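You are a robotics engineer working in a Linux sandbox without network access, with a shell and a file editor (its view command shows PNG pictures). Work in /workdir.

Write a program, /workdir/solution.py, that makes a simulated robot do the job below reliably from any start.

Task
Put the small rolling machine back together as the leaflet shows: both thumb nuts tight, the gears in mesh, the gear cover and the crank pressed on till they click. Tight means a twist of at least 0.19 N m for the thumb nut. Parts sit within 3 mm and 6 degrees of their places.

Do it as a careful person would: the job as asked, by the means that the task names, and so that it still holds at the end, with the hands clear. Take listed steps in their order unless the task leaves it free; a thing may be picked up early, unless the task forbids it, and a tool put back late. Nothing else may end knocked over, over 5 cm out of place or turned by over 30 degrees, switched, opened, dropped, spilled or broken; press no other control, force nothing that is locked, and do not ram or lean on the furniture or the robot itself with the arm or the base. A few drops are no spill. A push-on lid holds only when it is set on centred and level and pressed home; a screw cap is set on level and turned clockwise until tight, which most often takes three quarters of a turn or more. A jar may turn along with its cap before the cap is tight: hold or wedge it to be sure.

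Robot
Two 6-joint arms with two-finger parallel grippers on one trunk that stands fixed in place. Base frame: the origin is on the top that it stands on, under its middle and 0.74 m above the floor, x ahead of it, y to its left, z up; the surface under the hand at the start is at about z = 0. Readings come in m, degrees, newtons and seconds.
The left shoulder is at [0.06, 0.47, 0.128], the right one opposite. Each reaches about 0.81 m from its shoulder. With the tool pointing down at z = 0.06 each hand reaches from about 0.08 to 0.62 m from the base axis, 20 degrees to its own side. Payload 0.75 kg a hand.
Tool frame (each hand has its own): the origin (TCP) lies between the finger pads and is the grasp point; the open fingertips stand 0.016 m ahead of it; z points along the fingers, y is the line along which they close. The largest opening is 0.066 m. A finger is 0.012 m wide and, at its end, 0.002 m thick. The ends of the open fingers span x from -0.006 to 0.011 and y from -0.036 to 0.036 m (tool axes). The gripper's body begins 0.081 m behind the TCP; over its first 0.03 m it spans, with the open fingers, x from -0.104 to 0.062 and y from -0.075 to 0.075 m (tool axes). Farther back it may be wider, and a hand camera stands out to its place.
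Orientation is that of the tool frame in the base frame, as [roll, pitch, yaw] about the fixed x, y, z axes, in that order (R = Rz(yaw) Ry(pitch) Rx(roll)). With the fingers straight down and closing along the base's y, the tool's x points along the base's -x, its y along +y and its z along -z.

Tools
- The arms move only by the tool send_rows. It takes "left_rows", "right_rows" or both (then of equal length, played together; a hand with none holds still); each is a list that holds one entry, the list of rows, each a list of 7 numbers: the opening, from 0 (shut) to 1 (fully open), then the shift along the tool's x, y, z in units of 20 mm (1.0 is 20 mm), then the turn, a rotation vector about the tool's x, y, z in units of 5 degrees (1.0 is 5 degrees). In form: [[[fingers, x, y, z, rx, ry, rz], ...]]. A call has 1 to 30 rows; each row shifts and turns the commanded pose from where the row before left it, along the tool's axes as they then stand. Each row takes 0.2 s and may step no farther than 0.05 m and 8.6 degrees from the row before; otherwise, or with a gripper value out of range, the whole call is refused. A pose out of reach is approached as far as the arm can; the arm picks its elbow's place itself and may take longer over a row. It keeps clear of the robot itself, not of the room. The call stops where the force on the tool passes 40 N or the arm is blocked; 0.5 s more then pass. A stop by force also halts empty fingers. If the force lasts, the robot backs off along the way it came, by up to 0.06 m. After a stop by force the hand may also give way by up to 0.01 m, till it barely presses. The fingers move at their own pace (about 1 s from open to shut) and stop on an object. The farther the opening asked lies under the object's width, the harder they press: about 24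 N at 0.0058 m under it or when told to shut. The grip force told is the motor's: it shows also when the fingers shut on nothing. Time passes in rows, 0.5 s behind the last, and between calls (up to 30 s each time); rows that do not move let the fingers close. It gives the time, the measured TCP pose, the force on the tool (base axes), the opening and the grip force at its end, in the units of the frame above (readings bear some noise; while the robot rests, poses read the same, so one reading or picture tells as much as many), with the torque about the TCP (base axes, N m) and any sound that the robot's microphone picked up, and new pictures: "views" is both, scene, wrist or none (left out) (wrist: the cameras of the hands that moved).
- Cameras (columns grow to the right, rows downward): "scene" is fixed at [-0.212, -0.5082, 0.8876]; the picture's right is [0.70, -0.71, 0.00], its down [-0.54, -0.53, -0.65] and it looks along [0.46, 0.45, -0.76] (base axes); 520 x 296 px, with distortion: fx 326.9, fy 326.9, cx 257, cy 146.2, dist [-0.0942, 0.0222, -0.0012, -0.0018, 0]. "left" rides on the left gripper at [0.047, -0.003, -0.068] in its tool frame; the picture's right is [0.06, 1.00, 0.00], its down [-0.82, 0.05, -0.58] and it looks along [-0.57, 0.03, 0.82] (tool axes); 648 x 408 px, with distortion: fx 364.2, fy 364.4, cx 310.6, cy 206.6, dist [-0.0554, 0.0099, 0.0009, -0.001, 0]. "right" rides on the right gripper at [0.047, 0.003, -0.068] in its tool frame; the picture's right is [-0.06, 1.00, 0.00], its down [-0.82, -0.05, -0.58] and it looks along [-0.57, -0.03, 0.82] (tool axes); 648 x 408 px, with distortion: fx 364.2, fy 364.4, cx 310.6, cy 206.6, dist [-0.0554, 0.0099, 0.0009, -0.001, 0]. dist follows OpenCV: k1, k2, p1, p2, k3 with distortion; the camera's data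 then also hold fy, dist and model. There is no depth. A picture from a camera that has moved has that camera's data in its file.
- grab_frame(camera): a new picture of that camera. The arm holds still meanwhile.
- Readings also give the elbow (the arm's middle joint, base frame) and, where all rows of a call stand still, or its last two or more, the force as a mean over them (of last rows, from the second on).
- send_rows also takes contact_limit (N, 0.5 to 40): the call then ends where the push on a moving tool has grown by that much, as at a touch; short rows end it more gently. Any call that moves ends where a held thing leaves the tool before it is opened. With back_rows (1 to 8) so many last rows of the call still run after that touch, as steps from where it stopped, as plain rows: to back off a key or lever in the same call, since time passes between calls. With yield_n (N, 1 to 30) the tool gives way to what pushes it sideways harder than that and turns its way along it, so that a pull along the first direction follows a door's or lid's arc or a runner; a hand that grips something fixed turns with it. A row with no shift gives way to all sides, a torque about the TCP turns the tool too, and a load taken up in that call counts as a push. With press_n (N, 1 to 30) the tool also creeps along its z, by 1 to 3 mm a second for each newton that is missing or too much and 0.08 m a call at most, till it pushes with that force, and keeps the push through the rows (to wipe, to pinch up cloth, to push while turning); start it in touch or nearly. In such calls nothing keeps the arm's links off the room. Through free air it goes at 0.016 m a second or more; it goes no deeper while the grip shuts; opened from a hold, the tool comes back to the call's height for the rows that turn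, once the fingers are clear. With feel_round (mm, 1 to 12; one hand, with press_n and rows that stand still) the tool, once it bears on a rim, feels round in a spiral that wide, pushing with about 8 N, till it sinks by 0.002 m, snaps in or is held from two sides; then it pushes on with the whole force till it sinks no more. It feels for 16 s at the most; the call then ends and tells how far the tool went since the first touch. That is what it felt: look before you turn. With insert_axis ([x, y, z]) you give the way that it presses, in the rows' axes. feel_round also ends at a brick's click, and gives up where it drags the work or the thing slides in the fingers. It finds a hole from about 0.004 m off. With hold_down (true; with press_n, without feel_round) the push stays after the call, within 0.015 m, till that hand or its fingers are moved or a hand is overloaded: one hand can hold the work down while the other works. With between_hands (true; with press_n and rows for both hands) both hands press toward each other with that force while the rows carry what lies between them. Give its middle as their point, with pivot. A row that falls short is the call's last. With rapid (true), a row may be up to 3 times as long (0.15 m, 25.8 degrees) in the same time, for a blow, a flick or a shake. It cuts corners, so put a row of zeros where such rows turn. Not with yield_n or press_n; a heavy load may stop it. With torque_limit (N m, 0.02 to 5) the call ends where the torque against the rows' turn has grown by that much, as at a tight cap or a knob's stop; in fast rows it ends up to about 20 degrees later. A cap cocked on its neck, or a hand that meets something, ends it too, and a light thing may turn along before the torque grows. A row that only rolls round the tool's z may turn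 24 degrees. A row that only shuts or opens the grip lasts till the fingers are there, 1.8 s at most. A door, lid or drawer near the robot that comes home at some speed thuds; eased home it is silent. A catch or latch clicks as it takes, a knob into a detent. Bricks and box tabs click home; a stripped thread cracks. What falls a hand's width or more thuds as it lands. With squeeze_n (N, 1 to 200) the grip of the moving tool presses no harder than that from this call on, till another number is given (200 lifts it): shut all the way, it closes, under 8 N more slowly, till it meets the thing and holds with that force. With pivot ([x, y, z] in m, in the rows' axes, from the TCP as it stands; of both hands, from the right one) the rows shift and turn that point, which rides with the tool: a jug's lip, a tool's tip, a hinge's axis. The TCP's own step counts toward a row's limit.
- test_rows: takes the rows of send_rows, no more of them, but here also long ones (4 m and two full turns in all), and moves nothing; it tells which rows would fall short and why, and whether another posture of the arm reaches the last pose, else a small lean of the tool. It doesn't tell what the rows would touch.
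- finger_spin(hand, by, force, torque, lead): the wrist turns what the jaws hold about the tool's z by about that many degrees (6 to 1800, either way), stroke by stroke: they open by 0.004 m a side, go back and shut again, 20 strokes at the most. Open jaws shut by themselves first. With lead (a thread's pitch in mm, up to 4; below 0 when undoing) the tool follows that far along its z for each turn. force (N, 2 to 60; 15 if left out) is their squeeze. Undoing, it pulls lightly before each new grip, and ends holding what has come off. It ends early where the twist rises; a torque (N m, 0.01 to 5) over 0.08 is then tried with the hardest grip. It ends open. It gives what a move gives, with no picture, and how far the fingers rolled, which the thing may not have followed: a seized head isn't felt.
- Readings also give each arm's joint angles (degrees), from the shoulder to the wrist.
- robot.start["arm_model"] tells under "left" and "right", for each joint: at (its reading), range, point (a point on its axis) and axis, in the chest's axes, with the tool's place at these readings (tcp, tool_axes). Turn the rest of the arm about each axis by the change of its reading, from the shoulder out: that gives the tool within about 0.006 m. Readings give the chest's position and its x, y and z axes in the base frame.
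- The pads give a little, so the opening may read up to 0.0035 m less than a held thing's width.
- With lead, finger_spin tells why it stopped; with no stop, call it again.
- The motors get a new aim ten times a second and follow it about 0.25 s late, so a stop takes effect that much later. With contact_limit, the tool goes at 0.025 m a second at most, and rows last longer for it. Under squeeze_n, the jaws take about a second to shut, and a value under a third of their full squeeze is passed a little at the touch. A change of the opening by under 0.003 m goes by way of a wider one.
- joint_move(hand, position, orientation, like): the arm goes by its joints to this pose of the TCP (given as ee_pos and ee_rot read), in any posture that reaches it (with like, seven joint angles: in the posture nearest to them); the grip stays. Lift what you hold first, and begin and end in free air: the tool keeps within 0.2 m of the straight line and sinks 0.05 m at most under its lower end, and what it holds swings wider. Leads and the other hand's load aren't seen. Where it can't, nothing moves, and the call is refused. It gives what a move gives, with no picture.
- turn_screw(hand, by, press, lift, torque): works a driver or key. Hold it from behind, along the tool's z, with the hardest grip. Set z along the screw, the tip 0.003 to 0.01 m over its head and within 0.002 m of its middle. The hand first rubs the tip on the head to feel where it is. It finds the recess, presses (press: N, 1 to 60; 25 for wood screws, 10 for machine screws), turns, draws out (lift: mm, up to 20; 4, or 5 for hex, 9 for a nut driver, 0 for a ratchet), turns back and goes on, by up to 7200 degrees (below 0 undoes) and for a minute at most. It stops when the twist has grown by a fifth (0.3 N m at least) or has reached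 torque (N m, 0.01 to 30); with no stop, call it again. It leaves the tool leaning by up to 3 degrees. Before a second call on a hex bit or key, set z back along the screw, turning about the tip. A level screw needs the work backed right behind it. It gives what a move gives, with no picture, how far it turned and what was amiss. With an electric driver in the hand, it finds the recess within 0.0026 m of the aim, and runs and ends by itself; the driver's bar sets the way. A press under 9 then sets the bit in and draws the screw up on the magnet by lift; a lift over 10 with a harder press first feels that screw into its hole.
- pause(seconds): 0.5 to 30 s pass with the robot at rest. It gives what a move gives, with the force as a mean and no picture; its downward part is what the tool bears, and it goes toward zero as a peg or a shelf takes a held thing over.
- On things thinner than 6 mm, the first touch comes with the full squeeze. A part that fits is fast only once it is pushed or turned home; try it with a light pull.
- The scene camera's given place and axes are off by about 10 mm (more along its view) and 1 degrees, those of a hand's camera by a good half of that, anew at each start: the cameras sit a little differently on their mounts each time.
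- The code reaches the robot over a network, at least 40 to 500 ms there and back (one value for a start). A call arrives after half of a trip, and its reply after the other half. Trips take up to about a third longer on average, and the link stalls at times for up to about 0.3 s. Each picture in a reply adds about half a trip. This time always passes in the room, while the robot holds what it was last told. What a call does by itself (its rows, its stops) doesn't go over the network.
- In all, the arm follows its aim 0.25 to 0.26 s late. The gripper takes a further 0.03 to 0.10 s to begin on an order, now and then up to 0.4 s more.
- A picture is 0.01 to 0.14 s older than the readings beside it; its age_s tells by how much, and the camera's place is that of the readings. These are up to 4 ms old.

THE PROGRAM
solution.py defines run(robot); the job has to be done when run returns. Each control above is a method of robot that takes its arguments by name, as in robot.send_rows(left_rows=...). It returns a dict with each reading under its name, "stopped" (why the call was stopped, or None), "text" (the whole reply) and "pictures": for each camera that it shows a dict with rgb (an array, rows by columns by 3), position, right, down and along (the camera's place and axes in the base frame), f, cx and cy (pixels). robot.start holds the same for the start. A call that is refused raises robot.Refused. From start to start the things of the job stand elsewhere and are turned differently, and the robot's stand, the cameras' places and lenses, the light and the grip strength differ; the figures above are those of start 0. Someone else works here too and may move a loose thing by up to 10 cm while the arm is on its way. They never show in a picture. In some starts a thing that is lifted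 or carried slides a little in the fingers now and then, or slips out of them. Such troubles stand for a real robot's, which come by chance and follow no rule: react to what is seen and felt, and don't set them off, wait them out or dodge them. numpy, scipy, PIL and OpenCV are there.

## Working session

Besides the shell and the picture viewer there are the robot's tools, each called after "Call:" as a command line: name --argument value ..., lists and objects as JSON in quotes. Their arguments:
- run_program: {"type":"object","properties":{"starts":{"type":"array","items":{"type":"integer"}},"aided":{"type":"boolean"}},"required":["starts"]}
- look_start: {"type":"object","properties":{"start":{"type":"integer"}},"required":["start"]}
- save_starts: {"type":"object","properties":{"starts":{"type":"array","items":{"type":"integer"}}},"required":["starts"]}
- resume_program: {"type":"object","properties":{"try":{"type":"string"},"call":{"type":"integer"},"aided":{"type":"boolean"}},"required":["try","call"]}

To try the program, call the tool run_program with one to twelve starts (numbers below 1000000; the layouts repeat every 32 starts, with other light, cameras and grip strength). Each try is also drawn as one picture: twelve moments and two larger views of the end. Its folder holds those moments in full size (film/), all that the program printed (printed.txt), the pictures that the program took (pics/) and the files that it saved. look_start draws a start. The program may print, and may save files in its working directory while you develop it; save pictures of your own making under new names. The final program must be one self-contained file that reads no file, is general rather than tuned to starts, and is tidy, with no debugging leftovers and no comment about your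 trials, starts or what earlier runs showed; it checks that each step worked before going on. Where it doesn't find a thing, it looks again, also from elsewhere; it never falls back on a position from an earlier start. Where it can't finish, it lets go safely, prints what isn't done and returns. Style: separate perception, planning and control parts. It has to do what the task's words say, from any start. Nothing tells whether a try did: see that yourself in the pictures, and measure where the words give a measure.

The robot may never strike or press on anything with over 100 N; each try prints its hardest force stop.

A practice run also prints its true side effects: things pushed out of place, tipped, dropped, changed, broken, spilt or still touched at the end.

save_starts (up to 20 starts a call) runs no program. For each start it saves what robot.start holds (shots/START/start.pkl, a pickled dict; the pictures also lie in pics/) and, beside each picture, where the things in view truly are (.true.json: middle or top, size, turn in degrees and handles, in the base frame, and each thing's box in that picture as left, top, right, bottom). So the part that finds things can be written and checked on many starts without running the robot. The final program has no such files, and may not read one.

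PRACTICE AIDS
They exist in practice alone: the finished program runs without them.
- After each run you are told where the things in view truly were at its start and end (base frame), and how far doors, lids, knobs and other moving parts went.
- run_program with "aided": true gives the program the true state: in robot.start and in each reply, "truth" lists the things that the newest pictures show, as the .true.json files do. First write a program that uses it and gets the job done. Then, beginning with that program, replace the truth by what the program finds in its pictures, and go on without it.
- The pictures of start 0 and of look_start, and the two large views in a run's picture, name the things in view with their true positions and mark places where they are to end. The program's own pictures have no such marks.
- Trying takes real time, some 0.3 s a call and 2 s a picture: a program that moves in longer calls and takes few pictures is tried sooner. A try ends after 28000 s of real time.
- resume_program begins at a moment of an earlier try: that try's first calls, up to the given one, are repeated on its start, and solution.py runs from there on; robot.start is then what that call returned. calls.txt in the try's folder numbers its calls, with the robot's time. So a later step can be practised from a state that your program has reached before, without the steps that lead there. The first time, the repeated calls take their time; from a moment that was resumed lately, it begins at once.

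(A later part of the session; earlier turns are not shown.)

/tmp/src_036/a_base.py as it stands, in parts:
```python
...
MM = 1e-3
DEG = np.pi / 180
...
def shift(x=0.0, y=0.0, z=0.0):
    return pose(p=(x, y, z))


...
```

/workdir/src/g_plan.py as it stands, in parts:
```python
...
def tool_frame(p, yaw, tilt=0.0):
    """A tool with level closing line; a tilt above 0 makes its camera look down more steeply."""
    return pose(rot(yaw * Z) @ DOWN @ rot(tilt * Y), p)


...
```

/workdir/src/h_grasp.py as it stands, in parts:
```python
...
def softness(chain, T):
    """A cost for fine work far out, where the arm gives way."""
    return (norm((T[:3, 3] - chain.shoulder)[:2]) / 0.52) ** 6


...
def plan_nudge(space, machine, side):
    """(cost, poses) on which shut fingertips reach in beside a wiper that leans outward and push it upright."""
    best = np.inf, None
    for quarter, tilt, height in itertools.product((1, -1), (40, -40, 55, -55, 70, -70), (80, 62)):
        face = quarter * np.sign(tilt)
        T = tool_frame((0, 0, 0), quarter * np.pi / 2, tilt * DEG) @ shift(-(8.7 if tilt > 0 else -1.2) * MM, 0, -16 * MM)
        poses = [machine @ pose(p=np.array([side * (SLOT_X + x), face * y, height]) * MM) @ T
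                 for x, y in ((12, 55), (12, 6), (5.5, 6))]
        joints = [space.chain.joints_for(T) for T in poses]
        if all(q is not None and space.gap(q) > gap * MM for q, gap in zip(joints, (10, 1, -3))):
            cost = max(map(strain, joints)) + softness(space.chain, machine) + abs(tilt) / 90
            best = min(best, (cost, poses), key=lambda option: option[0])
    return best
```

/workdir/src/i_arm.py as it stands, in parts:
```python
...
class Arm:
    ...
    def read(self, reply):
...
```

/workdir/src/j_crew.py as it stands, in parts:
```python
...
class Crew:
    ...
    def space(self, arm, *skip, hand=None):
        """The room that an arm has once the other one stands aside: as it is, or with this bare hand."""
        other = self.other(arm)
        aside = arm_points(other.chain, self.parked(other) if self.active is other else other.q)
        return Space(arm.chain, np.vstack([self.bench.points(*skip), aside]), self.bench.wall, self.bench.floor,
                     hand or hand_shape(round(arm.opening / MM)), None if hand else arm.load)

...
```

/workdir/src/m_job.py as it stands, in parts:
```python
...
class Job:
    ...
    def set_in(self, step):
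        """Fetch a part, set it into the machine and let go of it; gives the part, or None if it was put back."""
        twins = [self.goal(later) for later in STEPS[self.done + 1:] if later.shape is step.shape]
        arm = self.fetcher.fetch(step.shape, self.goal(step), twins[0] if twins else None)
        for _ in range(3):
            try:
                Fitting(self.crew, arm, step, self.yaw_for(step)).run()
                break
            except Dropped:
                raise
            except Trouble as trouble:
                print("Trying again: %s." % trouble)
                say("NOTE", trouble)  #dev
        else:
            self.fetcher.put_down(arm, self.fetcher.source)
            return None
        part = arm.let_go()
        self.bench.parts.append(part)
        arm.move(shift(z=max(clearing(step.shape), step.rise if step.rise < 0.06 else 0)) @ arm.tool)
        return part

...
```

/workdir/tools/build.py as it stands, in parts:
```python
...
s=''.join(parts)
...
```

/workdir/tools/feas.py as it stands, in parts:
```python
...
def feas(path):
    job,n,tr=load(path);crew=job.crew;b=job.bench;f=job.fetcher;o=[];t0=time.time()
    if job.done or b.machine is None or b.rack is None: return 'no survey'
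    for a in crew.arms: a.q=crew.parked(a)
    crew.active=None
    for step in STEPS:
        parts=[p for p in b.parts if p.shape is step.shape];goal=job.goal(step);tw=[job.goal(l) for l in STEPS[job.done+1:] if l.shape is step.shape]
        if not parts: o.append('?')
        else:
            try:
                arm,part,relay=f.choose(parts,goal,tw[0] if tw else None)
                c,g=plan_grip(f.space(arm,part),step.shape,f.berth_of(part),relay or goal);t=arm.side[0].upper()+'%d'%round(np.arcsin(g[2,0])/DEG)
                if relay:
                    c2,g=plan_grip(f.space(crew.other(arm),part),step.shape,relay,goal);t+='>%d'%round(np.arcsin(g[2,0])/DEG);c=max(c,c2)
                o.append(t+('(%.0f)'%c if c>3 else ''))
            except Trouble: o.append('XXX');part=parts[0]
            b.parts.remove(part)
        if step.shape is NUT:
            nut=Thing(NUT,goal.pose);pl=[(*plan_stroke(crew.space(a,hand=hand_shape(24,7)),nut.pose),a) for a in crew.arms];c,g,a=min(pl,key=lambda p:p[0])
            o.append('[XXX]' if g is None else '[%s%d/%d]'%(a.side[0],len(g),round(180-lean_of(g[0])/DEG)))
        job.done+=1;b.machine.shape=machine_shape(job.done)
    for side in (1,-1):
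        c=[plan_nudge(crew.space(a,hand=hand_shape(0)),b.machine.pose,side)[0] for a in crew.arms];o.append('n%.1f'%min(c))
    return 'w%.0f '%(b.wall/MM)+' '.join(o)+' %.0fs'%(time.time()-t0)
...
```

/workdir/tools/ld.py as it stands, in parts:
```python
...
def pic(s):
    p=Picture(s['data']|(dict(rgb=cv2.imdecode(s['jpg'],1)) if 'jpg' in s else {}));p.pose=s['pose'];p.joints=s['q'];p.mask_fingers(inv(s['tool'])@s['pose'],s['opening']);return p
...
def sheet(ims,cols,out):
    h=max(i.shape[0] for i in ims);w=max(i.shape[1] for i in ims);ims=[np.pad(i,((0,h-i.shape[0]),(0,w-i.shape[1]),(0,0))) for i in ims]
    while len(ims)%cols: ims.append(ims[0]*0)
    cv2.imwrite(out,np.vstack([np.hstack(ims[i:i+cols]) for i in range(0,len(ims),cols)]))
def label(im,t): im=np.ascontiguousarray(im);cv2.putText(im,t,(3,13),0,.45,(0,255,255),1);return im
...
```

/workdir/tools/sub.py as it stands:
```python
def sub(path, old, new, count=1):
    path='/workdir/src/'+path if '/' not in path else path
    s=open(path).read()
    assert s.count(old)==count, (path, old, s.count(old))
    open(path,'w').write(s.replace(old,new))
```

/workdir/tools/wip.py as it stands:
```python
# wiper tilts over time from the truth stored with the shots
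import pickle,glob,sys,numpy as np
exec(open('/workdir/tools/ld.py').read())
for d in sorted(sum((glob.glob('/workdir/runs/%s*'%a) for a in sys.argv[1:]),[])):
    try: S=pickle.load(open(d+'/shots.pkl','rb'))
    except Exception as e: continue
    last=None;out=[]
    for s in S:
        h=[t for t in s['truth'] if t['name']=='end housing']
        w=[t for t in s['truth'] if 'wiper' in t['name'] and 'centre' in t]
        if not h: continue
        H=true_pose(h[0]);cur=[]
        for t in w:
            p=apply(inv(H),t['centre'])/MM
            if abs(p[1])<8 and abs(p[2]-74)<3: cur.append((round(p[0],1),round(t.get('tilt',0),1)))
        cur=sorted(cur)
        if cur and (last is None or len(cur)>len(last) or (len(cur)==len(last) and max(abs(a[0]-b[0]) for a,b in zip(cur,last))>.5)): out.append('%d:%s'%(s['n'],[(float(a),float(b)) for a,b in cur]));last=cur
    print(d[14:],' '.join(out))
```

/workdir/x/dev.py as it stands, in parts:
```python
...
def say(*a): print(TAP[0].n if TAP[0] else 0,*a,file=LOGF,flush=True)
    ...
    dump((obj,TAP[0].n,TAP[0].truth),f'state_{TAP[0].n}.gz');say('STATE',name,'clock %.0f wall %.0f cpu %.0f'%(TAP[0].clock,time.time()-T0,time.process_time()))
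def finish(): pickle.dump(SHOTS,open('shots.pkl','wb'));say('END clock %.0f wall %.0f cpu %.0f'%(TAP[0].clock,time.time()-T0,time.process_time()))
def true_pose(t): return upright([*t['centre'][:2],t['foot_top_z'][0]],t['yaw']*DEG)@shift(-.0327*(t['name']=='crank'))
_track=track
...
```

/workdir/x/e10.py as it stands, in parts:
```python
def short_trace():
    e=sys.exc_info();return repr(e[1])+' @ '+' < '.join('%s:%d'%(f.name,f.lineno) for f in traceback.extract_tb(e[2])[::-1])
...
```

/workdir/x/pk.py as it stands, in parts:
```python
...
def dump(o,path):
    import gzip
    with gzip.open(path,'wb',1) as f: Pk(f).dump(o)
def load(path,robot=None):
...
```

View /workdir/v/a.png

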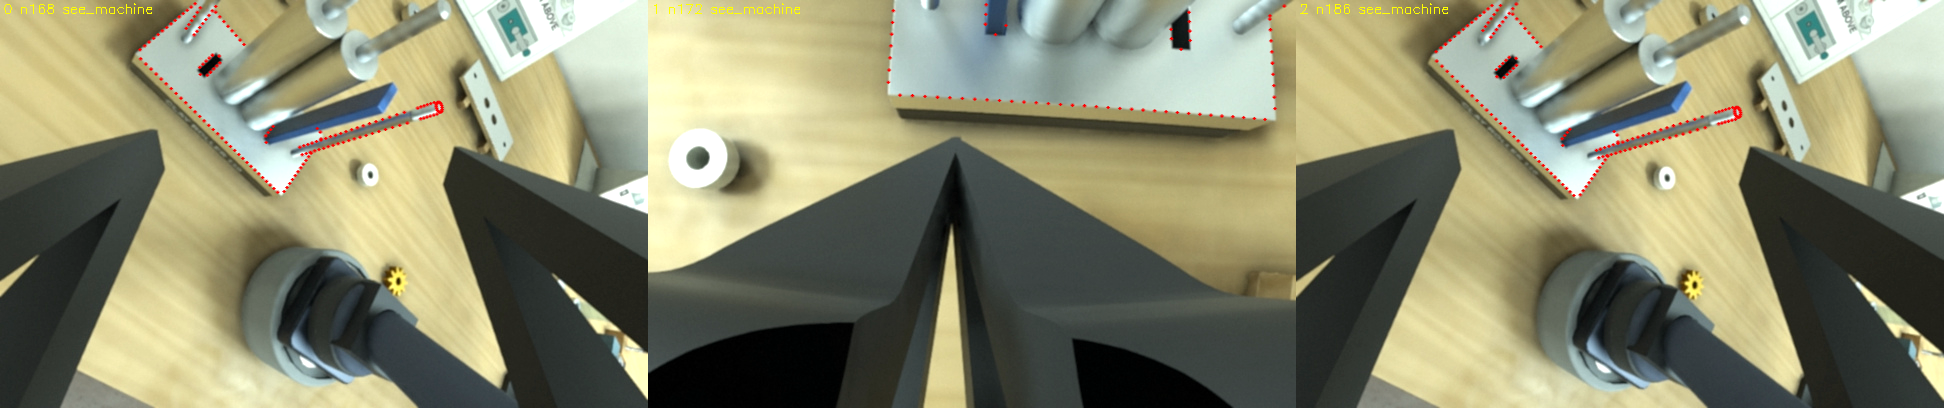

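```bash
cd /workdir; python - <<'E'
exec(open('/workdir/tools/sub.py').read())
sub('h_grasp.py','''    for quarter, tilt, height in itertools.product((1, -1), (40, -40, 55, -55, 70, -70), (80, 62)):
        face = quarter * np.sign(tilt)
        T = tool_frame((0, 0, 0), quarter * np.pi / 2, tilt * DEG) @ shift(-(8.7 if tilt > 0 else -1.2) * MM, 0, -16 * MM)
''','''    for yaw, tilt, height in itertools.product((90, -90, 75, -75, 105, -105), (35, -35, 45, -45, 60, -60, 75, -75), (80, 62)):
        face = np.sign(yaw * tilt)
        T = tool_frame((0, 0, 0), yaw * DEG, tilt * DEG) @ shift(-(8.7 if tilt > 0 else -1.2) * MM, 0, -16 * MM)
''')
sub('h_grasp.py','(12, 6), (5.5, 6))]','(12, 6), (4.3, 6))]')
sub('h_grasp.py','zip(joints, (10, 1, -3))','zip(joints, (10, 1, -4))')
sub('h_grasp.py','''softness(space.chain, machine) + abs(tilt) / 90
''','''softness(space.chain, machine) + (abs(tilt) + abs(abs(yaw) - 90) * 3 - height) / 90
''')
sub('/workdir/x/dev.py','''def finish(): pickle.dump(SHOTS,open('shots.pkl','wb'));say('END clock %.0f wall %.0f cpu %.0f'%(TAP[0].clock,time.time()-T0,time.process_time()))''','''def finish():
    import resource;pickle.dump(SHOTS,open('shots.pkl','wb'));say('END clock %.0f wall %.0f cpu %.0f MB %.0f'%(TAP[0].clock,time.time()-T0,time.process_time(),resource.getrusage(0).ru_maxrss/1024))''')
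sub('m_job.py','''                print("Trying again: %s." % trouble)
''','')
sub('m_job.py','''            except Trouble as trouble:
                say("NOTE", trouble)  #dev
''','''            except Trouble:
                say("NOTE", short_trace())  #dev
                continue
''')
E
python tools/feas.py 037_start1; python tools/build.py pk dev e10
```

```text
037_start1 w576 L0 L0 L18 L-18 L9 L0 R-9(3) L9 L9 R0 [l22/0] L18 [l22/0] L-9 L-9 R-18 L0 n1.9 n0.3 19s
2520 lines
```

Call:
run_program --starts '[32,36,40,42,43,44,45,46]' --aided true

```text
start 32: the program ran to its end; ended at 1607 s after 863 calls; force stops 0; side effects: none; picture: runs/040_start32/film.png
truly, at the start (base frame, m): end housing middle [0.145, 0.175, 0.078], turned 84.0 degrees; long roller middle [0.32, 0.36, 0.093], turned -96.0 degrees; short roller middle [0.314, 0.301, 0.085], turned -96.0 degrees; side plate middle [0.29, -0.109, 0.015], turned -80.0 degrees; blue wiper middle [0.25, 0.367, 0.066], turned -96.0 degrees; spacer tube middle [0.308, 0.241, 0.075], turned -96.0 degrees; nylon bush middle [0.212, 0.051, 0.007], turned -7.0 degrees; brass gear middle [0.234, 0.14, 0.005], turned -57.0 degrees; blue wiper middle [0.244, 0.307, 0.066], turned -96.0 degrees; spacer tube middle [0.238, 0.248, 0.075], turned -96.0 degrees; nylon bush middle [0.132, -0.183, 0.007], turned 45.0 degrees; brass gear middle [0.404, 0.074, 0.005], turned 48.0 degrees; thumb nut middle [0.283, 0.043, 0.009], turned -78.0 degrees; thumb nut middle [0.364, 0.006, 0.009], turned -44.0 degrees; gear cover middle [0.096, -0.286, 0.013], turned -27.0 degrees; crank middle [0.407, 0.241, 0.018], turned -120.0 degrees
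truly, at the end (base frame, m): end housing middle [0.148, 0.177, 0.078], turned 82.0 degrees; long roller middle [0.15, 0.19, 0.099], turned -143.0 degrees; short roller middle [0.147, 0.164, 0.091], turned -159.0 degrees; side plate middle [0.148, 0.176, 0.139], turned 82.0 degrees; blue wiper middle [0.144, 0.145, 0.074], turned 82.0 degrees; spacer tube middle [0.156, 0.23, 0.081], turned -160.0 degrees; blue wiper middle [0.152, 0.209, 0.074], turned 82.0 degrees; spacer tube middle [0.141, 0.123, 0.081], turned -141.0 degrees; thumb nut middle [0.156, 0.23, 0.15], turned -132.0 degrees; thumb nut middle [0.141, 0.123, 0.15], turned -110.0 degrees; gear cover middle [0.148, 0.176, 0.155], turned -98.0 degrees; crank middle [0.154, 0.222, 0.187], turned 82.0 degrees; clear barrel middle [0.29, -0.51, 0.056], turned -90.0 degrees; knurled head middle [0.28, -0.43, 0.011], turned -90.0 degrees; teal end cap middle [0.27, -0.365, 0.008], turned 90.0 degrees; pine parts block middle [0.277, 0.307, 0.02], turned -96.0 degrees

start 36: the program ran to its end; ended at 1455 s after 859 calls; force stops 0; side effects: none; picture: runs/040_start36/film.png
truly, at the start (base frame, m): end housing middle [0.235, 0.121, 0.078], turned 15.0 degrees; long roller middle [0.411, 0.357, 0.093], turned -97.0 degrees; short roller middle [0.403, 0.297, 0.085], turned -97.0 degrees; side plate middle [0.367, -0.053, 0.015], turned -90.0 degrees; blue wiper middle [0.341, 0.366, 0.066], turned -97.0 degrees; spacer tube middle [0.395, 0.238, 0.075], turned -97.0 degrees; nylon bush middle [0.218, 0.328, 0.007], turned -42.0 degrees; brass gear middle [0.297, -0.235, 0.005], turned -161.0 degrees; blue wiper middle [0.334, 0.306, 0.066], turned -97.0 degrees; spacer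 tube middle [0.326, 0.247, 0.075], turned -97.0 degrees; nylon bush middle [0.264, 0.03, 0.007], turned -103.0 degrees; brass gear middle [0.236, -0.02, 0.005], turned -22.0 degrees; thumb nut middle [0.123, -0.302, 0.009], turned -95.0 degrees; thumb nut middle [0.417, -0.278, 0.009], turned 151.0 degrees; gear cover middle [0.272, -0.104, 0.013], turned 145.0 degrees; crank middle [0.395, 0.078, 0.018], turned 45.0 degrees
truly, at the end (base frame, m): end housing middle [0.233, 0.123, 0.078], turned 14.0 degrees; long roller middle [0.247, 0.127, 0.099], turned -92.0 degrees; short roller middle [0.22, 0.12, 0.091], turned -64.0 degrees; side plate middle [0.233, 0.124, 0.139], turned 14.0 degrees; blue wiper middle [0.264, 0.131, 0.074], turned -166.0 degrees; spacer tube middle [0.285, 0.137, 0.081], turned -47.0 degrees; blue wiper middle [0.202, 0.115, 0.074], turned 14.0 degrees; spacer tube middle [0.181, 0.11, 0.081], turned -57.0 degrees; thumb nut middle [0.286, 0.136, 0.15], turned 163.0 degrees; thumb nut middle [0.181, 0.11, 0.15], turned 169.0 degrees; gear cover middle [0.233, 0.124, 0.155], turned -166.0 degrees; crank middle [0.278, 0.135, 0.187], turned 14.0 degrees; clear barrel middle [0.29, -0.51, 0.056], turned -90.0 degrees; knurled head middle [0.28, -0.43, 0.011], turned -90.0 degrees; teal end cap middle [0.27, -0.365, 0.008], turned 90.0 degrees; white piston middle [0.19, -0.39, 0.008], turned -90.0 degrees

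start 40: the program ran to its end; ended at 1718 s after 786 calls; force stops 0; side effects: none; picture: runs/040_start40/film.png
truly, at the start (base frame, m): end housing middle [0.231, 0.139, 0.078], turned -173.0 degrees; long roller middle [0.273, 0.376, 0.093], turned -77.0 degrees; short roller middle [0.287, 0.318, 0.085], turned -77.0 degrees; side plate middle [0.358, -0.011, 0.015], turned -101.0 degrees; blue wiper middle [0.205, 0.36, 0.066], turned -77.0 degrees; spacer tube middle [0.3, 0.259, 0.075], turned -77.0 degrees; nylon bush middle [0.215, -0.286, 0.007], turned 72.0 degrees; brass gear middle [0.069, 0.052, 0.005], turned -169.0 degrees; blue wiper middle [0.219, 0.302, 0.066], turned -77.0 degrees; spacer tube middle [0.232, 0.243, 0.075], turned -77.0 degrees; nylon bush middle [0.23, -0.073, 0.007], turned -102.0 degrees; brass gear middle [0.415, -0.191, 0.005], turned -65.0 degrees; thumb nut middle [0.16, -0.119, 0.009], turned 3.0 degrees; thumb nut middle [0.276, 0.056, 0.009], turned 16.0 degrees; gear cover middle [0.259, -0.189, 0.013], turned -158.0 degrees; crank middle [0.378, 0.158, 0.018], turned -3.0 degrees
truly, at the end (base frame, m): end housing middle [0.23, 0.142, 0.078], turned -175.0 degrees; long roller middle [0.217, 0.141, 0.099], turned -85.0 degrees; short roller middle [0.243, 0.143, 0.091], turned -44.0 degrees; side plate middle [0.231, 0.142, 0.139], turned 5.0 degrees; blue wiper middle [0.263, 0.145, 0.074], turned 5.0 degrees; spacer tube middle [0.177, 0.137, 0.081], turned -41.0 degrees; blue wiper middle [0.199, 0.139, 0.074], turned -174.0 degrees; spacer tube middle [0.284, 0.147, 0.081], turned -10.0 degrees; thumb nut middle [0.284, 0.147, 0.15], turned -48.0 degrees; gear cover middle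 [0.231, 0.142, 0.155], turned 6.0 degrees; crank middle [0.184, 0.138, 0.187], turned -175.0 degrees; clear barrel middle [0.29, -0.51, 0.056], turned -90.0 degrees; knurled head middle [0.28, -0.43, 0.011], turned -90.0 degrees; teal end cap middle [0.27, -0.365, 0.008], turned 90.0 degrees; white piston middle [0.19, -0.39, 0.008], turned -90.0 degrees; pine parts block middle [0.251, 0.311, 0.02], turned -77.0 degrees

start 42: the program ran to its end; ended at 1605 s after 808 calls; force stops 0; side effects: none; picture: runs/040_start42/film.png
truly, at the start (base frame, m): end housing middle [0.193, 0.013, 0.078], turned -94.0 degrees; long roller middle [0.422, 0.334, 0.093], turned -121.0 degrees; short roller middle [0.392, 0.282, 0.085], turned -121.0 degrees; side plate middle [0.413, -0.115, 0.015], turned -111.0 degrees; blue wiper middle [0.362, 0.37, 0.066], turned -121.0 degrees; spacer tube middle [0.361, 0.231, 0.075], turned -121.0 degrees; nylon bush middle [0.366, 0.089, 0.007], turned 26.0 degrees; brass gear middle [0.293, -0.163, 0.005], turned -107.0 degrees; blue wiper middle [0.332, 0.318, 0.066], turned -121.0 degrees; spacer tube middle [0.301, 0.267, 0.075], turned -121.0 degrees; nylon bush middle [0.07, -0.068, 0.007], turned -122.0 degrees; brass gear middle [0.279, -0.016, 0.005], turned 172.0 degrees; thumb nut middle [0.43, 0.14, 0.009], turned 26.0 degrees; thumb nut middle [0.35, -0.219, 0.009], turned -67.0 degrees; gear cover middle [0.135, -0.194, 0.013], turned 49.0 degrees; crank middle [0.078, 0.27, 0.018], turned 66.0 degrees
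truly, at the end (base frame, m): end housing middle [0.198, 0.014, 0.078], turned -93.0 degrees; long roller middle [0.198, 0.001, 0.099], turned 176.0 degrees; short roller middle [0.199, 0.027, 0.091], turned 175.0 degrees; side plate middle [0.198, 0.015, 0.139], turned -93.0 degrees; blue wiper middle [0.2, 0.046, 0.074], turned 87.0 degrees; spacer tube middle [0.195, -0.04, 0.081], turned 14.0 degrees; blue wiper middle [0.197, -0.018, 0.074], turned 88.0 degrees; spacer tube middle [0.201, 0.068, 0.081], turned -152.0 degrees; thumb nut middle [0.201, 0.068, 0.15], turned -45.0 degrees; thumb nut middle [0.195, -0.04, 0.15], turned -62.0 degrees; gear cover middle [0.198, 0.015, 0.155], turned 87.0 degrees; crank middle [0.196, -0.031, 0.187], turned -93.0 degrees; clear barrel middle [0.34, -0.51, 0.056], turned -90.0 degrees; knurled head middle [0.33, -0.43, 0.011], turned -90.0 degrees; teal end cap middle [0.32, -0.365, 0.008], turned 90.0 degrees; pine parts block middle [0.36, 0.302, 0.02], turned -121.0 degrees

start 43: the program ran to its end; ended at 1652 s after 767 calls; force stops 0; side effects: none; picture: runs/040_start43/film.png
truly, at the start (base frame, m): end housing middle [0.389, 0.188, 0.078], turned -155.0 degrees; long roller middle [0.378, 0.443, 0.093], turned -69.0 degrees; short roller middle [0.399, 0.387, 0.085], turned -69.0 degrees; side plate middle [0.385, 0.001, 0.015], turned -86.0 degrees; blue wiper middle [0.313, 0.418, 0.066], turned -69.0 degrees; spacer tube middle [0.421, 0.331, 0.075], turned -69.0 degrees; nylon bush middle [0.193, 0.225, 0.007], turned 128.0 degrees; brass gear middle [0.513, -0.112, 0.005], turned -50.0 degrees; blue wiper middle [0.334, 0.362, 0.066], turned -69.0 degrees; spacer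 tube middle [0.355, 0.306, 0.075], turned -69.0 degrees; nylon bush middle [0.112, 0.026, 0.007], turned -137.0 degrees; brass gear middle [0.468, 0.058, 0.005], turned -172.0 degrees; thumb nut middle [0.288, -0.002, 0.009], turned 117.0 degrees; thumb nut middle [0.28, -0.236, 0.009], turned -158.0 degrees; gear cover middle [0.219, -0.088, 0.013], turned 151.0 degrees; crank middle [0.255, 0.066, 0.018], turned -39.0 degrees
truly, at the end (base frame, m): end housing middle [0.387, 0.194, 0.078], turned -153.0 degrees; long roller middle [0.375, 0.188, 0.099], turned -109.0 degrees; short roller middle [0.399, 0.2, 0.091], turned -34.0 degrees; side plate middle [0.387, 0.194, 0.139], turned 27.0 degrees; blue wiper middle [0.358, 0.179, 0.074], turned 27.0 degrees; spacer tube middle [0.339, 0.17, 0.081], turned -18.0 degrees; blue wiper middle [0.415, 0.208, 0.074], turned -153.0 degrees; spacer tube middle [0.435, 0.218, 0.081], turned -16.0 degrees; thumb nut middle [0.339, 0.17, 0.15], turned 103.0 degrees; thumb nut middle [0.435, 0.218, 0.15], turned 143.0 degrees; gear cover middle [0.387, 0.194, 0.155], turned -153.0 degrees; crank middle [0.345, 0.174, 0.187], turned -154.0 degrees; clear barrel middle [0.34, -0.46, 0.056], turned -90.0 degrees; knurled head middle [0.33, -0.38, 0.011], turned -90.0 degrees; pine parts block middle [0.362, 0.376, 0.02], turned -69.0 degrees; teal end cap middle [0.32, -0.315, 0.008], turned 90.0 degrees

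start 44: the program ran to its end; ended at 1319 s after 770 calls; force stops 0; side effects: none; picture: runs/040_start44/film.png
truly, at the start (base frame, m): end housing middle [0.081, 0.303, 0.078], turned -29.0 degrees; long roller middle [0.327, 0.485, 0.093], turned -107.0 degrees; short roller middle [0.309, 0.428, 0.085], turned -107.0 degrees; side plate middle [0.259, 0.036, 0.015], turned -122.0 degrees; blue wiper middle [0.26, 0.506, 0.066], turned -107.0 degrees; spacer tube middle [0.292, 0.37, 0.075], turned -107.0 degrees; nylon bush middle [0.338, 0.3, 0.007], turned -101.0 degrees; brass gear middle [0.321, 0.176, 0.005], turned -3.0 degrees; blue wiper middle [0.241, 0.444, 0.066], turned -107.0 degrees; spacer tube middle [0.225, 0.391, 0.075], turned -107.0 degrees; nylon bush middle [0.285, 0.25, 0.007], turned 159.0 degrees; brass gear middle [0.399, 0.231, 0.005], turned -87.0 degrees; thumb nut middle [0.218, -0.122, 0.009], turned -105.0 degrees; thumb nut middle [0.228, 0.252, 0.009], turned 174.0 degrees; gear cover middle [0.324, -0.116, 0.013], turned 140.0 degrees; crank middle [0.375, 0.114, 0.018], turned -162.0 degrees
truly, at the end (base frame, m): end housing middle [0.086, 0.311, 0.078], turned -28.0 degrees; long roller middle [0.097, 0.305, 0.099], turned -163.0 degrees; short roller middle [0.075, 0.317, 0.091], turned -133.0 degrees; side plate middle [0.086, 0.311, 0.139], turned -28.0 degrees; blue wiper middle [0.114, 0.296, 0.074], turned -28.0 degrees; spacer tube middle [0.134, 0.286, 0.081], turned -133.0 degrees; blue wiper middle [0.058, 0.326, 0.074], turned 154.0 degrees; spacer tube middle [0.038, 0.336, 0.081], turned -103.0 degrees; thumb nut middle [0.038, 0.336, 0.15], turned 97.0 degrees; thumb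 nut middle [0.134, 0.286, 0.15], turned 105.0 degrees; gear cover middle [0.086, 0.311, 0.155], turned -29.0 degrees; crank middle [0.127, 0.29, 0.187], turned -27.0 degrees; clear barrel middle [0.29, -0.41, 0.056], turned -90.0 degrees; pine parts block middle [0.272, 0.439, 0.02], turned -107.0 degrees; knurled head middle [0.28, -0.33, 0.011], turned -90.0 degrees; brass die middle [0.19, -0.42, 0.006], turned -90.0 degrees

start 45: the program ran to its end; ended at 506 s after 307 calls; force stops 0; side effects: none; picture: runs/040_start45/film.png
truly, at the start (base frame, m): end housing middle [0.312, 0.095, 0.078], turned 80.0 degrees; long roller middle [0.342, 0.385, 0.093], turned -72.0 degrees; short roller middle [0.36, 0.328, 0.085], turned -72.0 degrees; side plate middle [0.399, -0.061, 0.015], turned -88.0 degrees; blue wiper middle [0.275, 0.363, 0.066], turned -72.0 degrees; spacer tube middle [0.379, 0.271, 0.075], turned -72.0 degrees; brass gear middle [0.226, 0.16, 0.005], turned -43.0 degrees; blue wiper middle [0.294, 0.306, 0.066], turned -72.0 degrees; spacer tube middle [0.313, 0.249, 0.075], turned -72.0 degrees; nylon bush middle [0.389, 0.084, 0.007], turned -80.0 degrees; brass gear middle [0.139, 0.076, 0.005], turned 92.0 degrees; thumb nut middle [0.221, -0.041, 0.009], turned -130.0 degrees; thumb nut middle [0.439, -0.155, 0.009], turned -178.0 degrees; gear cover middle [0.221, -0.27, 0.013], turned 170.0 degrees; crank middle [0.208, 0.056, 0.018], turned -103.0 degrees; pine rest middle [0.399, -0.061, 0.006], turned -88.0 degrees
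truly, at the end (base frame, m): end housing middle [0.312, 0.095, 0.078], turned 80.0 degrees; long roller middle [0.314, 0.108, 0.099], turned -100.0 degrees; short roller middle [0.309, 0.082, 0.091], turned -145.0 degrees; side plate middle [0.26, 0.106, 0.017], turned 80.0 degrees; blue wiper middle [0.318, 0.126, 0.074], turned -101.0 degrees; spacer tube middle [0.302, 0.042, 0.081], turned -143.0 degrees; nylon bush middle [0.447, -0.234, 0.007], turned -174.0 degrees; brass gear middle [0.226, 0.16, 0.005], turned -43.0 degrees; blue wiper middle [0.306, 0.064, 0.074], turned 80.0 degrees; spacer tube middle [0.321, 0.148, 0.081], turned -132.0 degrees; nylon bush middle [0.389, 0.084, 0.007], turned -80.0 degrees; brass gear middle [0.139, 0.076, 0.005], turned 92.0 degrees; thumb nut middle [0.221, -0.041, 0.009], turned -130.0 degrees; thumb nut middle [0.439, -0.155, 0.009], turned -178.0 degrees; gear cover middle [0.221, -0.27, 0.013], turned 170.0 degrees; crank middle [0.208, 0.056, 0.018], turned -103.0 degrees

start 46: the program ran to its end; ended at 1539 s after 915 calls; force stops 1, the hardest at 40 N; side effects: none; picture: runs/040_start46/film.png
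truly, at the start (base frame, m): end housing middle [0.258, 0.059, 0.078], turned 38.0 degrees; long roller middle [0.189, 0.36, 0.093], turned -53.0 degrees; short roller middle [0.225, 0.312, 0.085], turned -53.0 degrees; side plate middle [0.429, -0.061, 0.015], turned -86.0 degrees; blue wiper middle [0.133, 0.317, 0.066], turned -53.0 degrees; spacer tube middle [0.262, 0.264, 0.075], turned -53.0 degrees; nylon bush middle [0.34, -0.276, 0.007], turned -47.0 degrees; brass gear middle [0.375, 0.114, 0.005], turned 1.0 degrees; blue wiper middle [0.17, 0.27, 0.066], turned -53.0 degrees; spacer tube middle [0.206, 0.222, 0.075], turned -53.0 degrees; nylon bush middle [0.107, 0.004, 0.007], turned -59.0 degrees; brass gear middle [0.369, 0.29, 0.005], turned -53.0 degrees; thumb nut middle [0.355, -0.101, 0.009], turned 95.0 degrees; thumb nut middle [0.284, -0.102, 0.009], turned 44.0 degrees; gear cover middle [0.301, -0.191, 0.013], turned 140.0 degrees; crank middle [0.439, 0.202, 0.018], turned 149.0 degrees
truly, at the end (base frame, m): end housing middle [0.258, 0.06, 0.078], turned 39.0 degrees; long roller middle [0.268, 0.069, 0.099], turned -109.0 degrees; short roller middle [0.248, 0.052, 0.091], turned -156.0 degrees; side plate middle [0.258, 0.061, 0.139], turned 38.0 degrees; blue wiper middle [0.233, 0.04, 0.074], turned -141.0 degrees; spacer tube middle [0.215, 0.027, 0.081], turned -142.0 degrees; blue wiper middle [0.283, 0.08, 0.074], turned -141.0 degrees; spacer tube middle [0.3, 0.094, 0.081], turned -112.0 degrees; thumb nut middle [0.216, 0.027, 0.15], turned 78.0 degrees; thumb nut middle [0.3, 0.094, 0.15], turned 5.0 degrees; gear cover middle [0.258, 0.06, 0.155], turned 38.0 degrees; crank middle [0.293, 0.089, 0.187], turned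 39.0 degrees; clear barrel middle [0.34, -0.46, 0.056], turned -90.0 degrees; knurled head middle [0.33, -0.38, 0.011], turned -90.0 degrees; seal ring middle [0.24, -0.405, 0.004], turned -90.0 degrees; brass die middle [0.24, -0.47, 0.006], turned -90.0 degrees
```

```bash
cd /workdir; python tools/sm.py 040; python tools/wip.py 040 | awk '{print $1,$(NF-3),$(NF-2),$(NF-1),$NF}'
```

```text
040_start32 |0 L |1 L |2 L9 |3 L-9 p26:2 |4 L9 |5 L |6 L18 p140:2 |7 L9 p142:14 |8 R L9 |9 L9 chk(0.86,-2.5) s18 |10 L chk(0.90,-1.7) s8 |11 L9 |12 L |13 R #stop@782 DROPPED@782 FOUND@789 L |14 L p183:2 |15 => done 863 clock 1606 wall 1403 cpu 62 MB 465
040_start36 |0 L p26:2 |1 L |2 L-9 p26:2 chk(0.75,-2.0) |3 L-9 chk(0.98,-2.9) chk(0.95,-3.5) |4 L chk(0.93,-1.8) |5 L |6 L-9 p140:7 |7 L9 |8 L9 |9 R L9 chk(0.91,-2.7) s12 |10 R-18 chk(0.78,-2.9) s8 #stop@684 s5 |11 L |12 R L chk(0.82,-1.6) |13 L-18 |14 L |15 => done 859 clock 1455 wall 1276 cpu 54 MB 504
040_start40 |0 L |1 L |2 L18 chk(0.99,-2.5) chk(0.99,-2.5) |3 L30 p26:3 |4 L |5 L chk(0.87,-1.9) |6 L |7 L9 |8 R L18 |9 L9 chk(0.95,-3.2) s9 |10 L-9 chk(0.90,-3.0) s9 |11 L-24 |12 R L |13 R L |14 L18 |15 => done 786 clock 1718 wall 1390 cpu 55 MB 486
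040_start42 |0 L chk(0.85,2.6) |1 L |2 L |3 L-9 p26:5 |4 L9 |5 L |6 R p140:2 chk(0.96,3.5) L |7 L9 |8 R-18 |9 R chk(0.84,-1.6) s8 |10 L chk(0.83,-3.0) s8 |11 R |12 L9 |13 R |14 L |15 => done 808 clock 1604 wall 1298 cpu 52 MB 485
040_start43 |0 L |1 L |2 L-9 |3 L-9 |4 L chk(0.87,-2.0) |5 L |6 L |7 L9 chk(0.00,0.0) |8 L9 chk(0.00,0.0) |9 L chk(0.90,-1.9) s8 |10 R L9 chk(0.78,-2.7) s8 |11 L |12 R L p160:3 |13 L |14 L |15 => done 767 clock 1652 wall 1295 cpu 51 MB 489
040_start44 |0 L |1 L |2 L-9 chk(0.72,3.0) chk(0.71,2.6) |3 L p26:2 chk(0.71,1.7) |4 L |5 L9 |6 L |7 L9 |8 L9 p142:5 |9 L chk(0.92,-2.2) s8 |10 L-9 chk(0.92,-2.3) s16 |11 L chk(0.88,-1.8) |12 L chk(0.92,-1.5) |13 L18 |14 L |15 => done 770 clock 1319 wall 1213 cpu 53 MB 512
040_start45 |0 L |1 L |2 L-9 |3 L-9 p26:2 <nudge left [-36.62 10.05 75.4 ] [ 1. -3. -1.2]@193> <nudge left [-35.15 10.02 75.64] [ 0.9 -0.7 -0.8]@194> |4 L |5 L |6 L18 #thud@281 DROPPED@281 FOUND@306 => failed at 6 Trouble('no arm can bring the side plate to its place') @ choose:1928 < fetch:1909 < set_in:2342 < do:2327 < assemble:2307 < run:2302 < run:2513 307 clock 506 wall 380 cpu 28 MB 508
040_start46 |0 L9 |1 L |2 L p26:5 |3 L9 #stop@218 p26:8 chk(0.92,-5.3) chk(0.73,1.9) |4 L |5 L |6 R9 p156:8,140:5 |7 L9 chk(0.00,0.0) chk(0.74,-7.3) |8 R-9 |9 L-18 chk(0.88,-2.3) s9 |10 R chk(0.90,-2.2) s8 |11 L <Trouble('the brass gear is stuck on its way down') @ descend:2160 < press_home:2183 < run:2105 < set_in:2345@794> |12 L9 |13 R-18 |14 L-9 |15 => done 915 clock 1539 wall 1325 cpu 51 MB 521
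040_start32 569:[(-32.4, 0.0), (32.2, 0.0)]
040_start36 703:[(-32.0, 0.0), (32.0, 0.0)]
040_start40 594:[(-33.1, 0.0), (31.1, 0.0)]
040_start42 774:[(-32.1, 0.0), (32.0, 0.0)]
040_start43 594:[(-31.3, 0.0), (32.6, 0.0)]
040_start44 210:[(-32.2, 0.0), (31.8, 0.0)]
040_start45 199:[(-31.6, 0.0), (31.6, 0.0)]
040_start46 713:[(-32.0, 0.0), (32.0, 0.0)]
```

```bash
cd /workdir; awk '$1>=274 && $1<=283' runs/040_start45/log.txt | cut -c1-200; tail -5 runs/040_start45/log.txt | cut -c1-200; python - <<'E'
exec(open('/workdir/tools/ld.py').read())
S=pickle.load(open('runs/040_start45/shots.pkl','rb'))
print([t for t in S[-1]['truth'] if 'plate' in t['name']])
print([(s['i'],s['n']) for s in S if s['n']>275])
sheet([label(pic(s).rgb[:,:,::-1].copy(),str(s['i'])) for s in S if s['n']>284][:6],3,'v/a.png')
E
```

```text
274    loc 65 sees side plate 0.94 151 [-0.6 -0.3 -0.2  0.1 -0.2 -0. ]
277 pick left side plate tilt 18 [ 0.43 -0.26  0.75  0.    0.01  0.25] open 0.0533 32.6 [ 1.1 -1.5  5.6]
279    trk 66 see_load side plate 0.93 121 [-0.8 -0.  -0.3  0.1  0.2  0.1]
279 inspection [ 0.03 49.97 25.  ] cost 5.14
281    # send_rows heard: thud | stopped in row 1 (left hand): the held thing left the tool; the commanded pose is now the measured one
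281 DROPPED side plate [252.35 107.12 218.23]
306 FOUND side plate [249.83 108.15  13.25   0.03   0.1   79.37]
306 plans side plate ['inf', 'inf', 'inf']
306 RESULT failed at 6 Trouble('no arm can bring the side plate to its place') @ choose:1928 < fetch:1909 < set_in:2342 < do:2327 < assemble:2307 < run:2302 < run:2513
306 STATE failed clock 502 wall 378 cpu 28
307 END clock 506 wall 380 cpu 28 MB 508
[{'name': 'side plate', 'centre': [0.26, 0.106, 0.017], 'size': [0.132, 0.054, 0.006], 'yaw': 80.0, 'tilt': 32, 'foot_top_z': [0.0, 0.034]}]
[(66, 279), (67, 283), (68, 285), (69, 288), (70, 290), (71, 292), (72, 294), (73, 296), (74, 298), (75, 300), (76, 302), (77, 304), (78, 306)]
```

View /workdir/v/a.png

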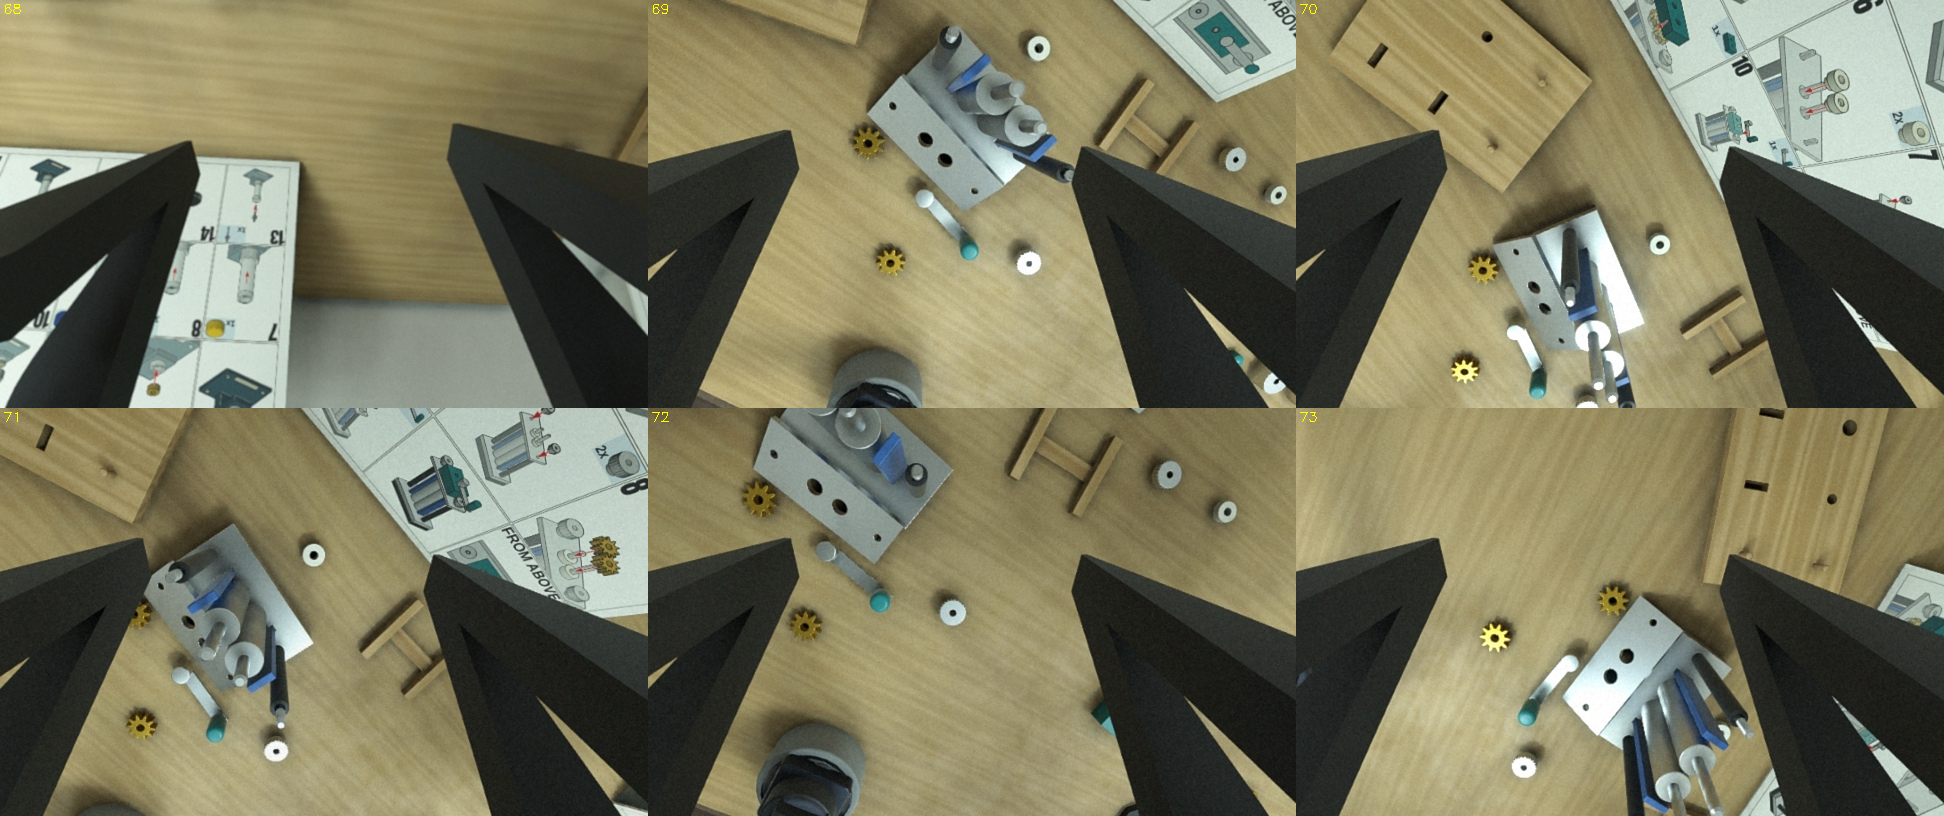

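```bash
cd /workdir; awk '$1>=772 && $1<=790' runs/040_start32/log.txt | cut -c1-200; for s in 040_start32 040_start45 037_start5 040_start46 040_start36 040_start42; do echo $s $(grep -h "trk.*see_load" runs/$s/log.txt | python -c "
import sys,re
for l in sys.stdin:
    n=[float(x) for x in re.findall(r'-?\d+\.\d*',l)];w=l.split()
    if abs(n[3])>1.4: print(w[0],w[5],n[3],end='; ')
"); done; grep -c . runs/040_start32/calls.txt; grep -h "#" runs/040_start*/log.txt | sed 's/^[0-9]* *//' | cut -c1-110 | sed 's/[0-9]\+/N/g' | sort | uniq -c | sort -rn | head -20
```

```text
772    loc 142 sees gear cover 1.0 128 [-1.  -2.9  1.4  0.2 -0.2 -0.1]
775    loc 143 sees gear cover 0.98 128 [ 0.5 -0.1 -0.5 -0.2 -0.2 -0.1]
779 pick right gear cover tilt 0 [ 0.44  1.37  0.58 -0.23 -0.18 -0.27] open 0.0408 29.8 [ 0.2 -0.3  3.4]
781    trk 144 see_load gear cover 0.88 106 [ 0.3 -0.1  0.2 -0.1 -0.1 -0.5]
782    # send_rows stopped in row 14 (right hand): the held thing left the tool; the commanded pose is now the measured one
782 DROPPED gear cover [137.3    2.3   45.13]
788 retook aim [ 0.31 -1.37 -0.43  0.21  0.41  0.28] [ 0.33 -0.72 -0.35 -0.05  0.12  0.1 ]
789 sweep right 0.687
789 FOUND gear cover [134.85 -42.72   0.4    0.14  -0.01  62.81]
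789 plans gear cover ['0.5', '5.7']
040_start32 282 plate -3.4; 724 gear -1.6;
040_start45 82 roller -7.0;
037_start5
040_start46 784 gear -4.5; 796 gear 3.9; 828 gear -2.4; 893 0.91 -2.8;
040_start36 145 wiper -3.5; 733 gear -2.3;
040_start42 167 wiper -1.5; 433 bush 1.5; 786 0.74 -2.8; 788 0.73 -3.0;
863
     16 # send_rows stopped in row N (left hand): the torque grew by the amount asked; the commanded pose is now the m
     14 # send_rows heard: snap
     13 # send_rows stopped in row N (left hand): the torque grew by the amount asked; the commanded pose is now the 
      2 # send_rows heard: pop
      1 # send_rows stopped in row N (right hand): the torque grew by the amount asked; the commanded pose is now the 
      1 # send_rows stopped in row N (right hand): the torque grew by the amount asked; the commanded pose is now the
      1 # send_rows stopped in row N (right hand): the held thing left the tool; the commanded pose is now the measur
      1 # send_rows stopped in row N (left hand): the held thing left the tool; the commanded pose is now the measure
      1 # send_rows stopped in row N (left hand): the force on the tool passed its limit at N N (the readings are fro
      1 # send_rows heard: thud | stopped in row N (left hand): the held thing left the tool; the commanded pose is no
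```

```bash
cd /workdir; awk '$1>=176 && $1<=232' runs/040_start46/log.txt | grep -v hover | cut -c1-170; grep -n "pop" runs/040*/log.txt | cut -c1-150
```

```text
177    PECK 26 4 [ 0.72  0.11 22.29 -0.02 -0.02 -0.3 ] [1.1 0.6 0.4]
178    on [ 1.15  1.05 20.4   0.18 -0.12 -0.27] [ 0.8 -0.9  1.6]
179    seat 3 [ 0.66  0.87 11.8  -0.01  0.   -0.27] [0.7 0.3 7.1]
185    trk 46 see_machine machine2 0.89 226 [-0.6 -0.4 -0.1 -0.   0.   0.1]
185 CHECK blue wiper 0.70 [-0.11 -0.15  0.47  0.36  0.09 -1.72] 106
188    trk 47 see_machine machine3 0.9 229 [ 0.3  0.1 -0.2 -0.   0.   0. ]
188 CHECK blue wiper 0.71 [ 0.14  0.2   0.32 -0.25 -0.08 -1.61] 106
188 STATE step 3 blue wiper clock 300 wall 215 cpu 18
188 plans blue wiper ['2.6', 'inf']
191    loc 48 sees blue wiper 0.93 106 [-0.6  1.5 -0.8  0.  -0.  -0.4]
194    loc 49 sees blue wiper 0.92 81 [ 0.5  0.5  0.2 -0.   0.1  0.1]
198 pick left blue wiper tilt 9 [-0.49  0.48 -0.25  0.19 -0.04  0.25] open 0.0188 33.2 [-1.2 -0.3 -0.5]
200    trk 50 see_load blue wiper 0.88 73 [-0.4 -0.2 -0.8  0.   0.6  0.3]
200 inspection [-35.36  35.35  25.  ] cost 2.05
202    trk 51 see_load blue wiper 0.92 73 [ 0.  0. -0.  0.  0.  0.]
202    trk 51 see_machine machine3 0.92 112 [-0.5 -0.7  0.1  0.3  0.2  0.3]
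211    PECK 26 0 [ 0.61  4.94 35.46  1.6   0.02 -0.02] [-1.3 -0.2 35.7]
218    # send_rows stopped in row 7 (left hand): the force on the tool passed its limit at 40 N (the readings are from after the stop); the commanded pose is now the meas
218    PECK 26 1 [ 0.12  4.47 35.82  1.22 -0.19  0.03] [-0.2 -0.7  5.7]
225    PECK 26 2 [ 1.42  4.32 35.67  1.46 -0.46  0.91] [-0.2 -2.5 31. ]
232    PECK 26 3 [ 1.33  4.51 35.73  1.58 -0.43 -1.08] [-0.5 -2.  34.3]
runs/040_start44/log.txt:384:733    # send_rows heard: pop
runs/040_start46/log.txt:438:875    # send_rows heard: pop
```

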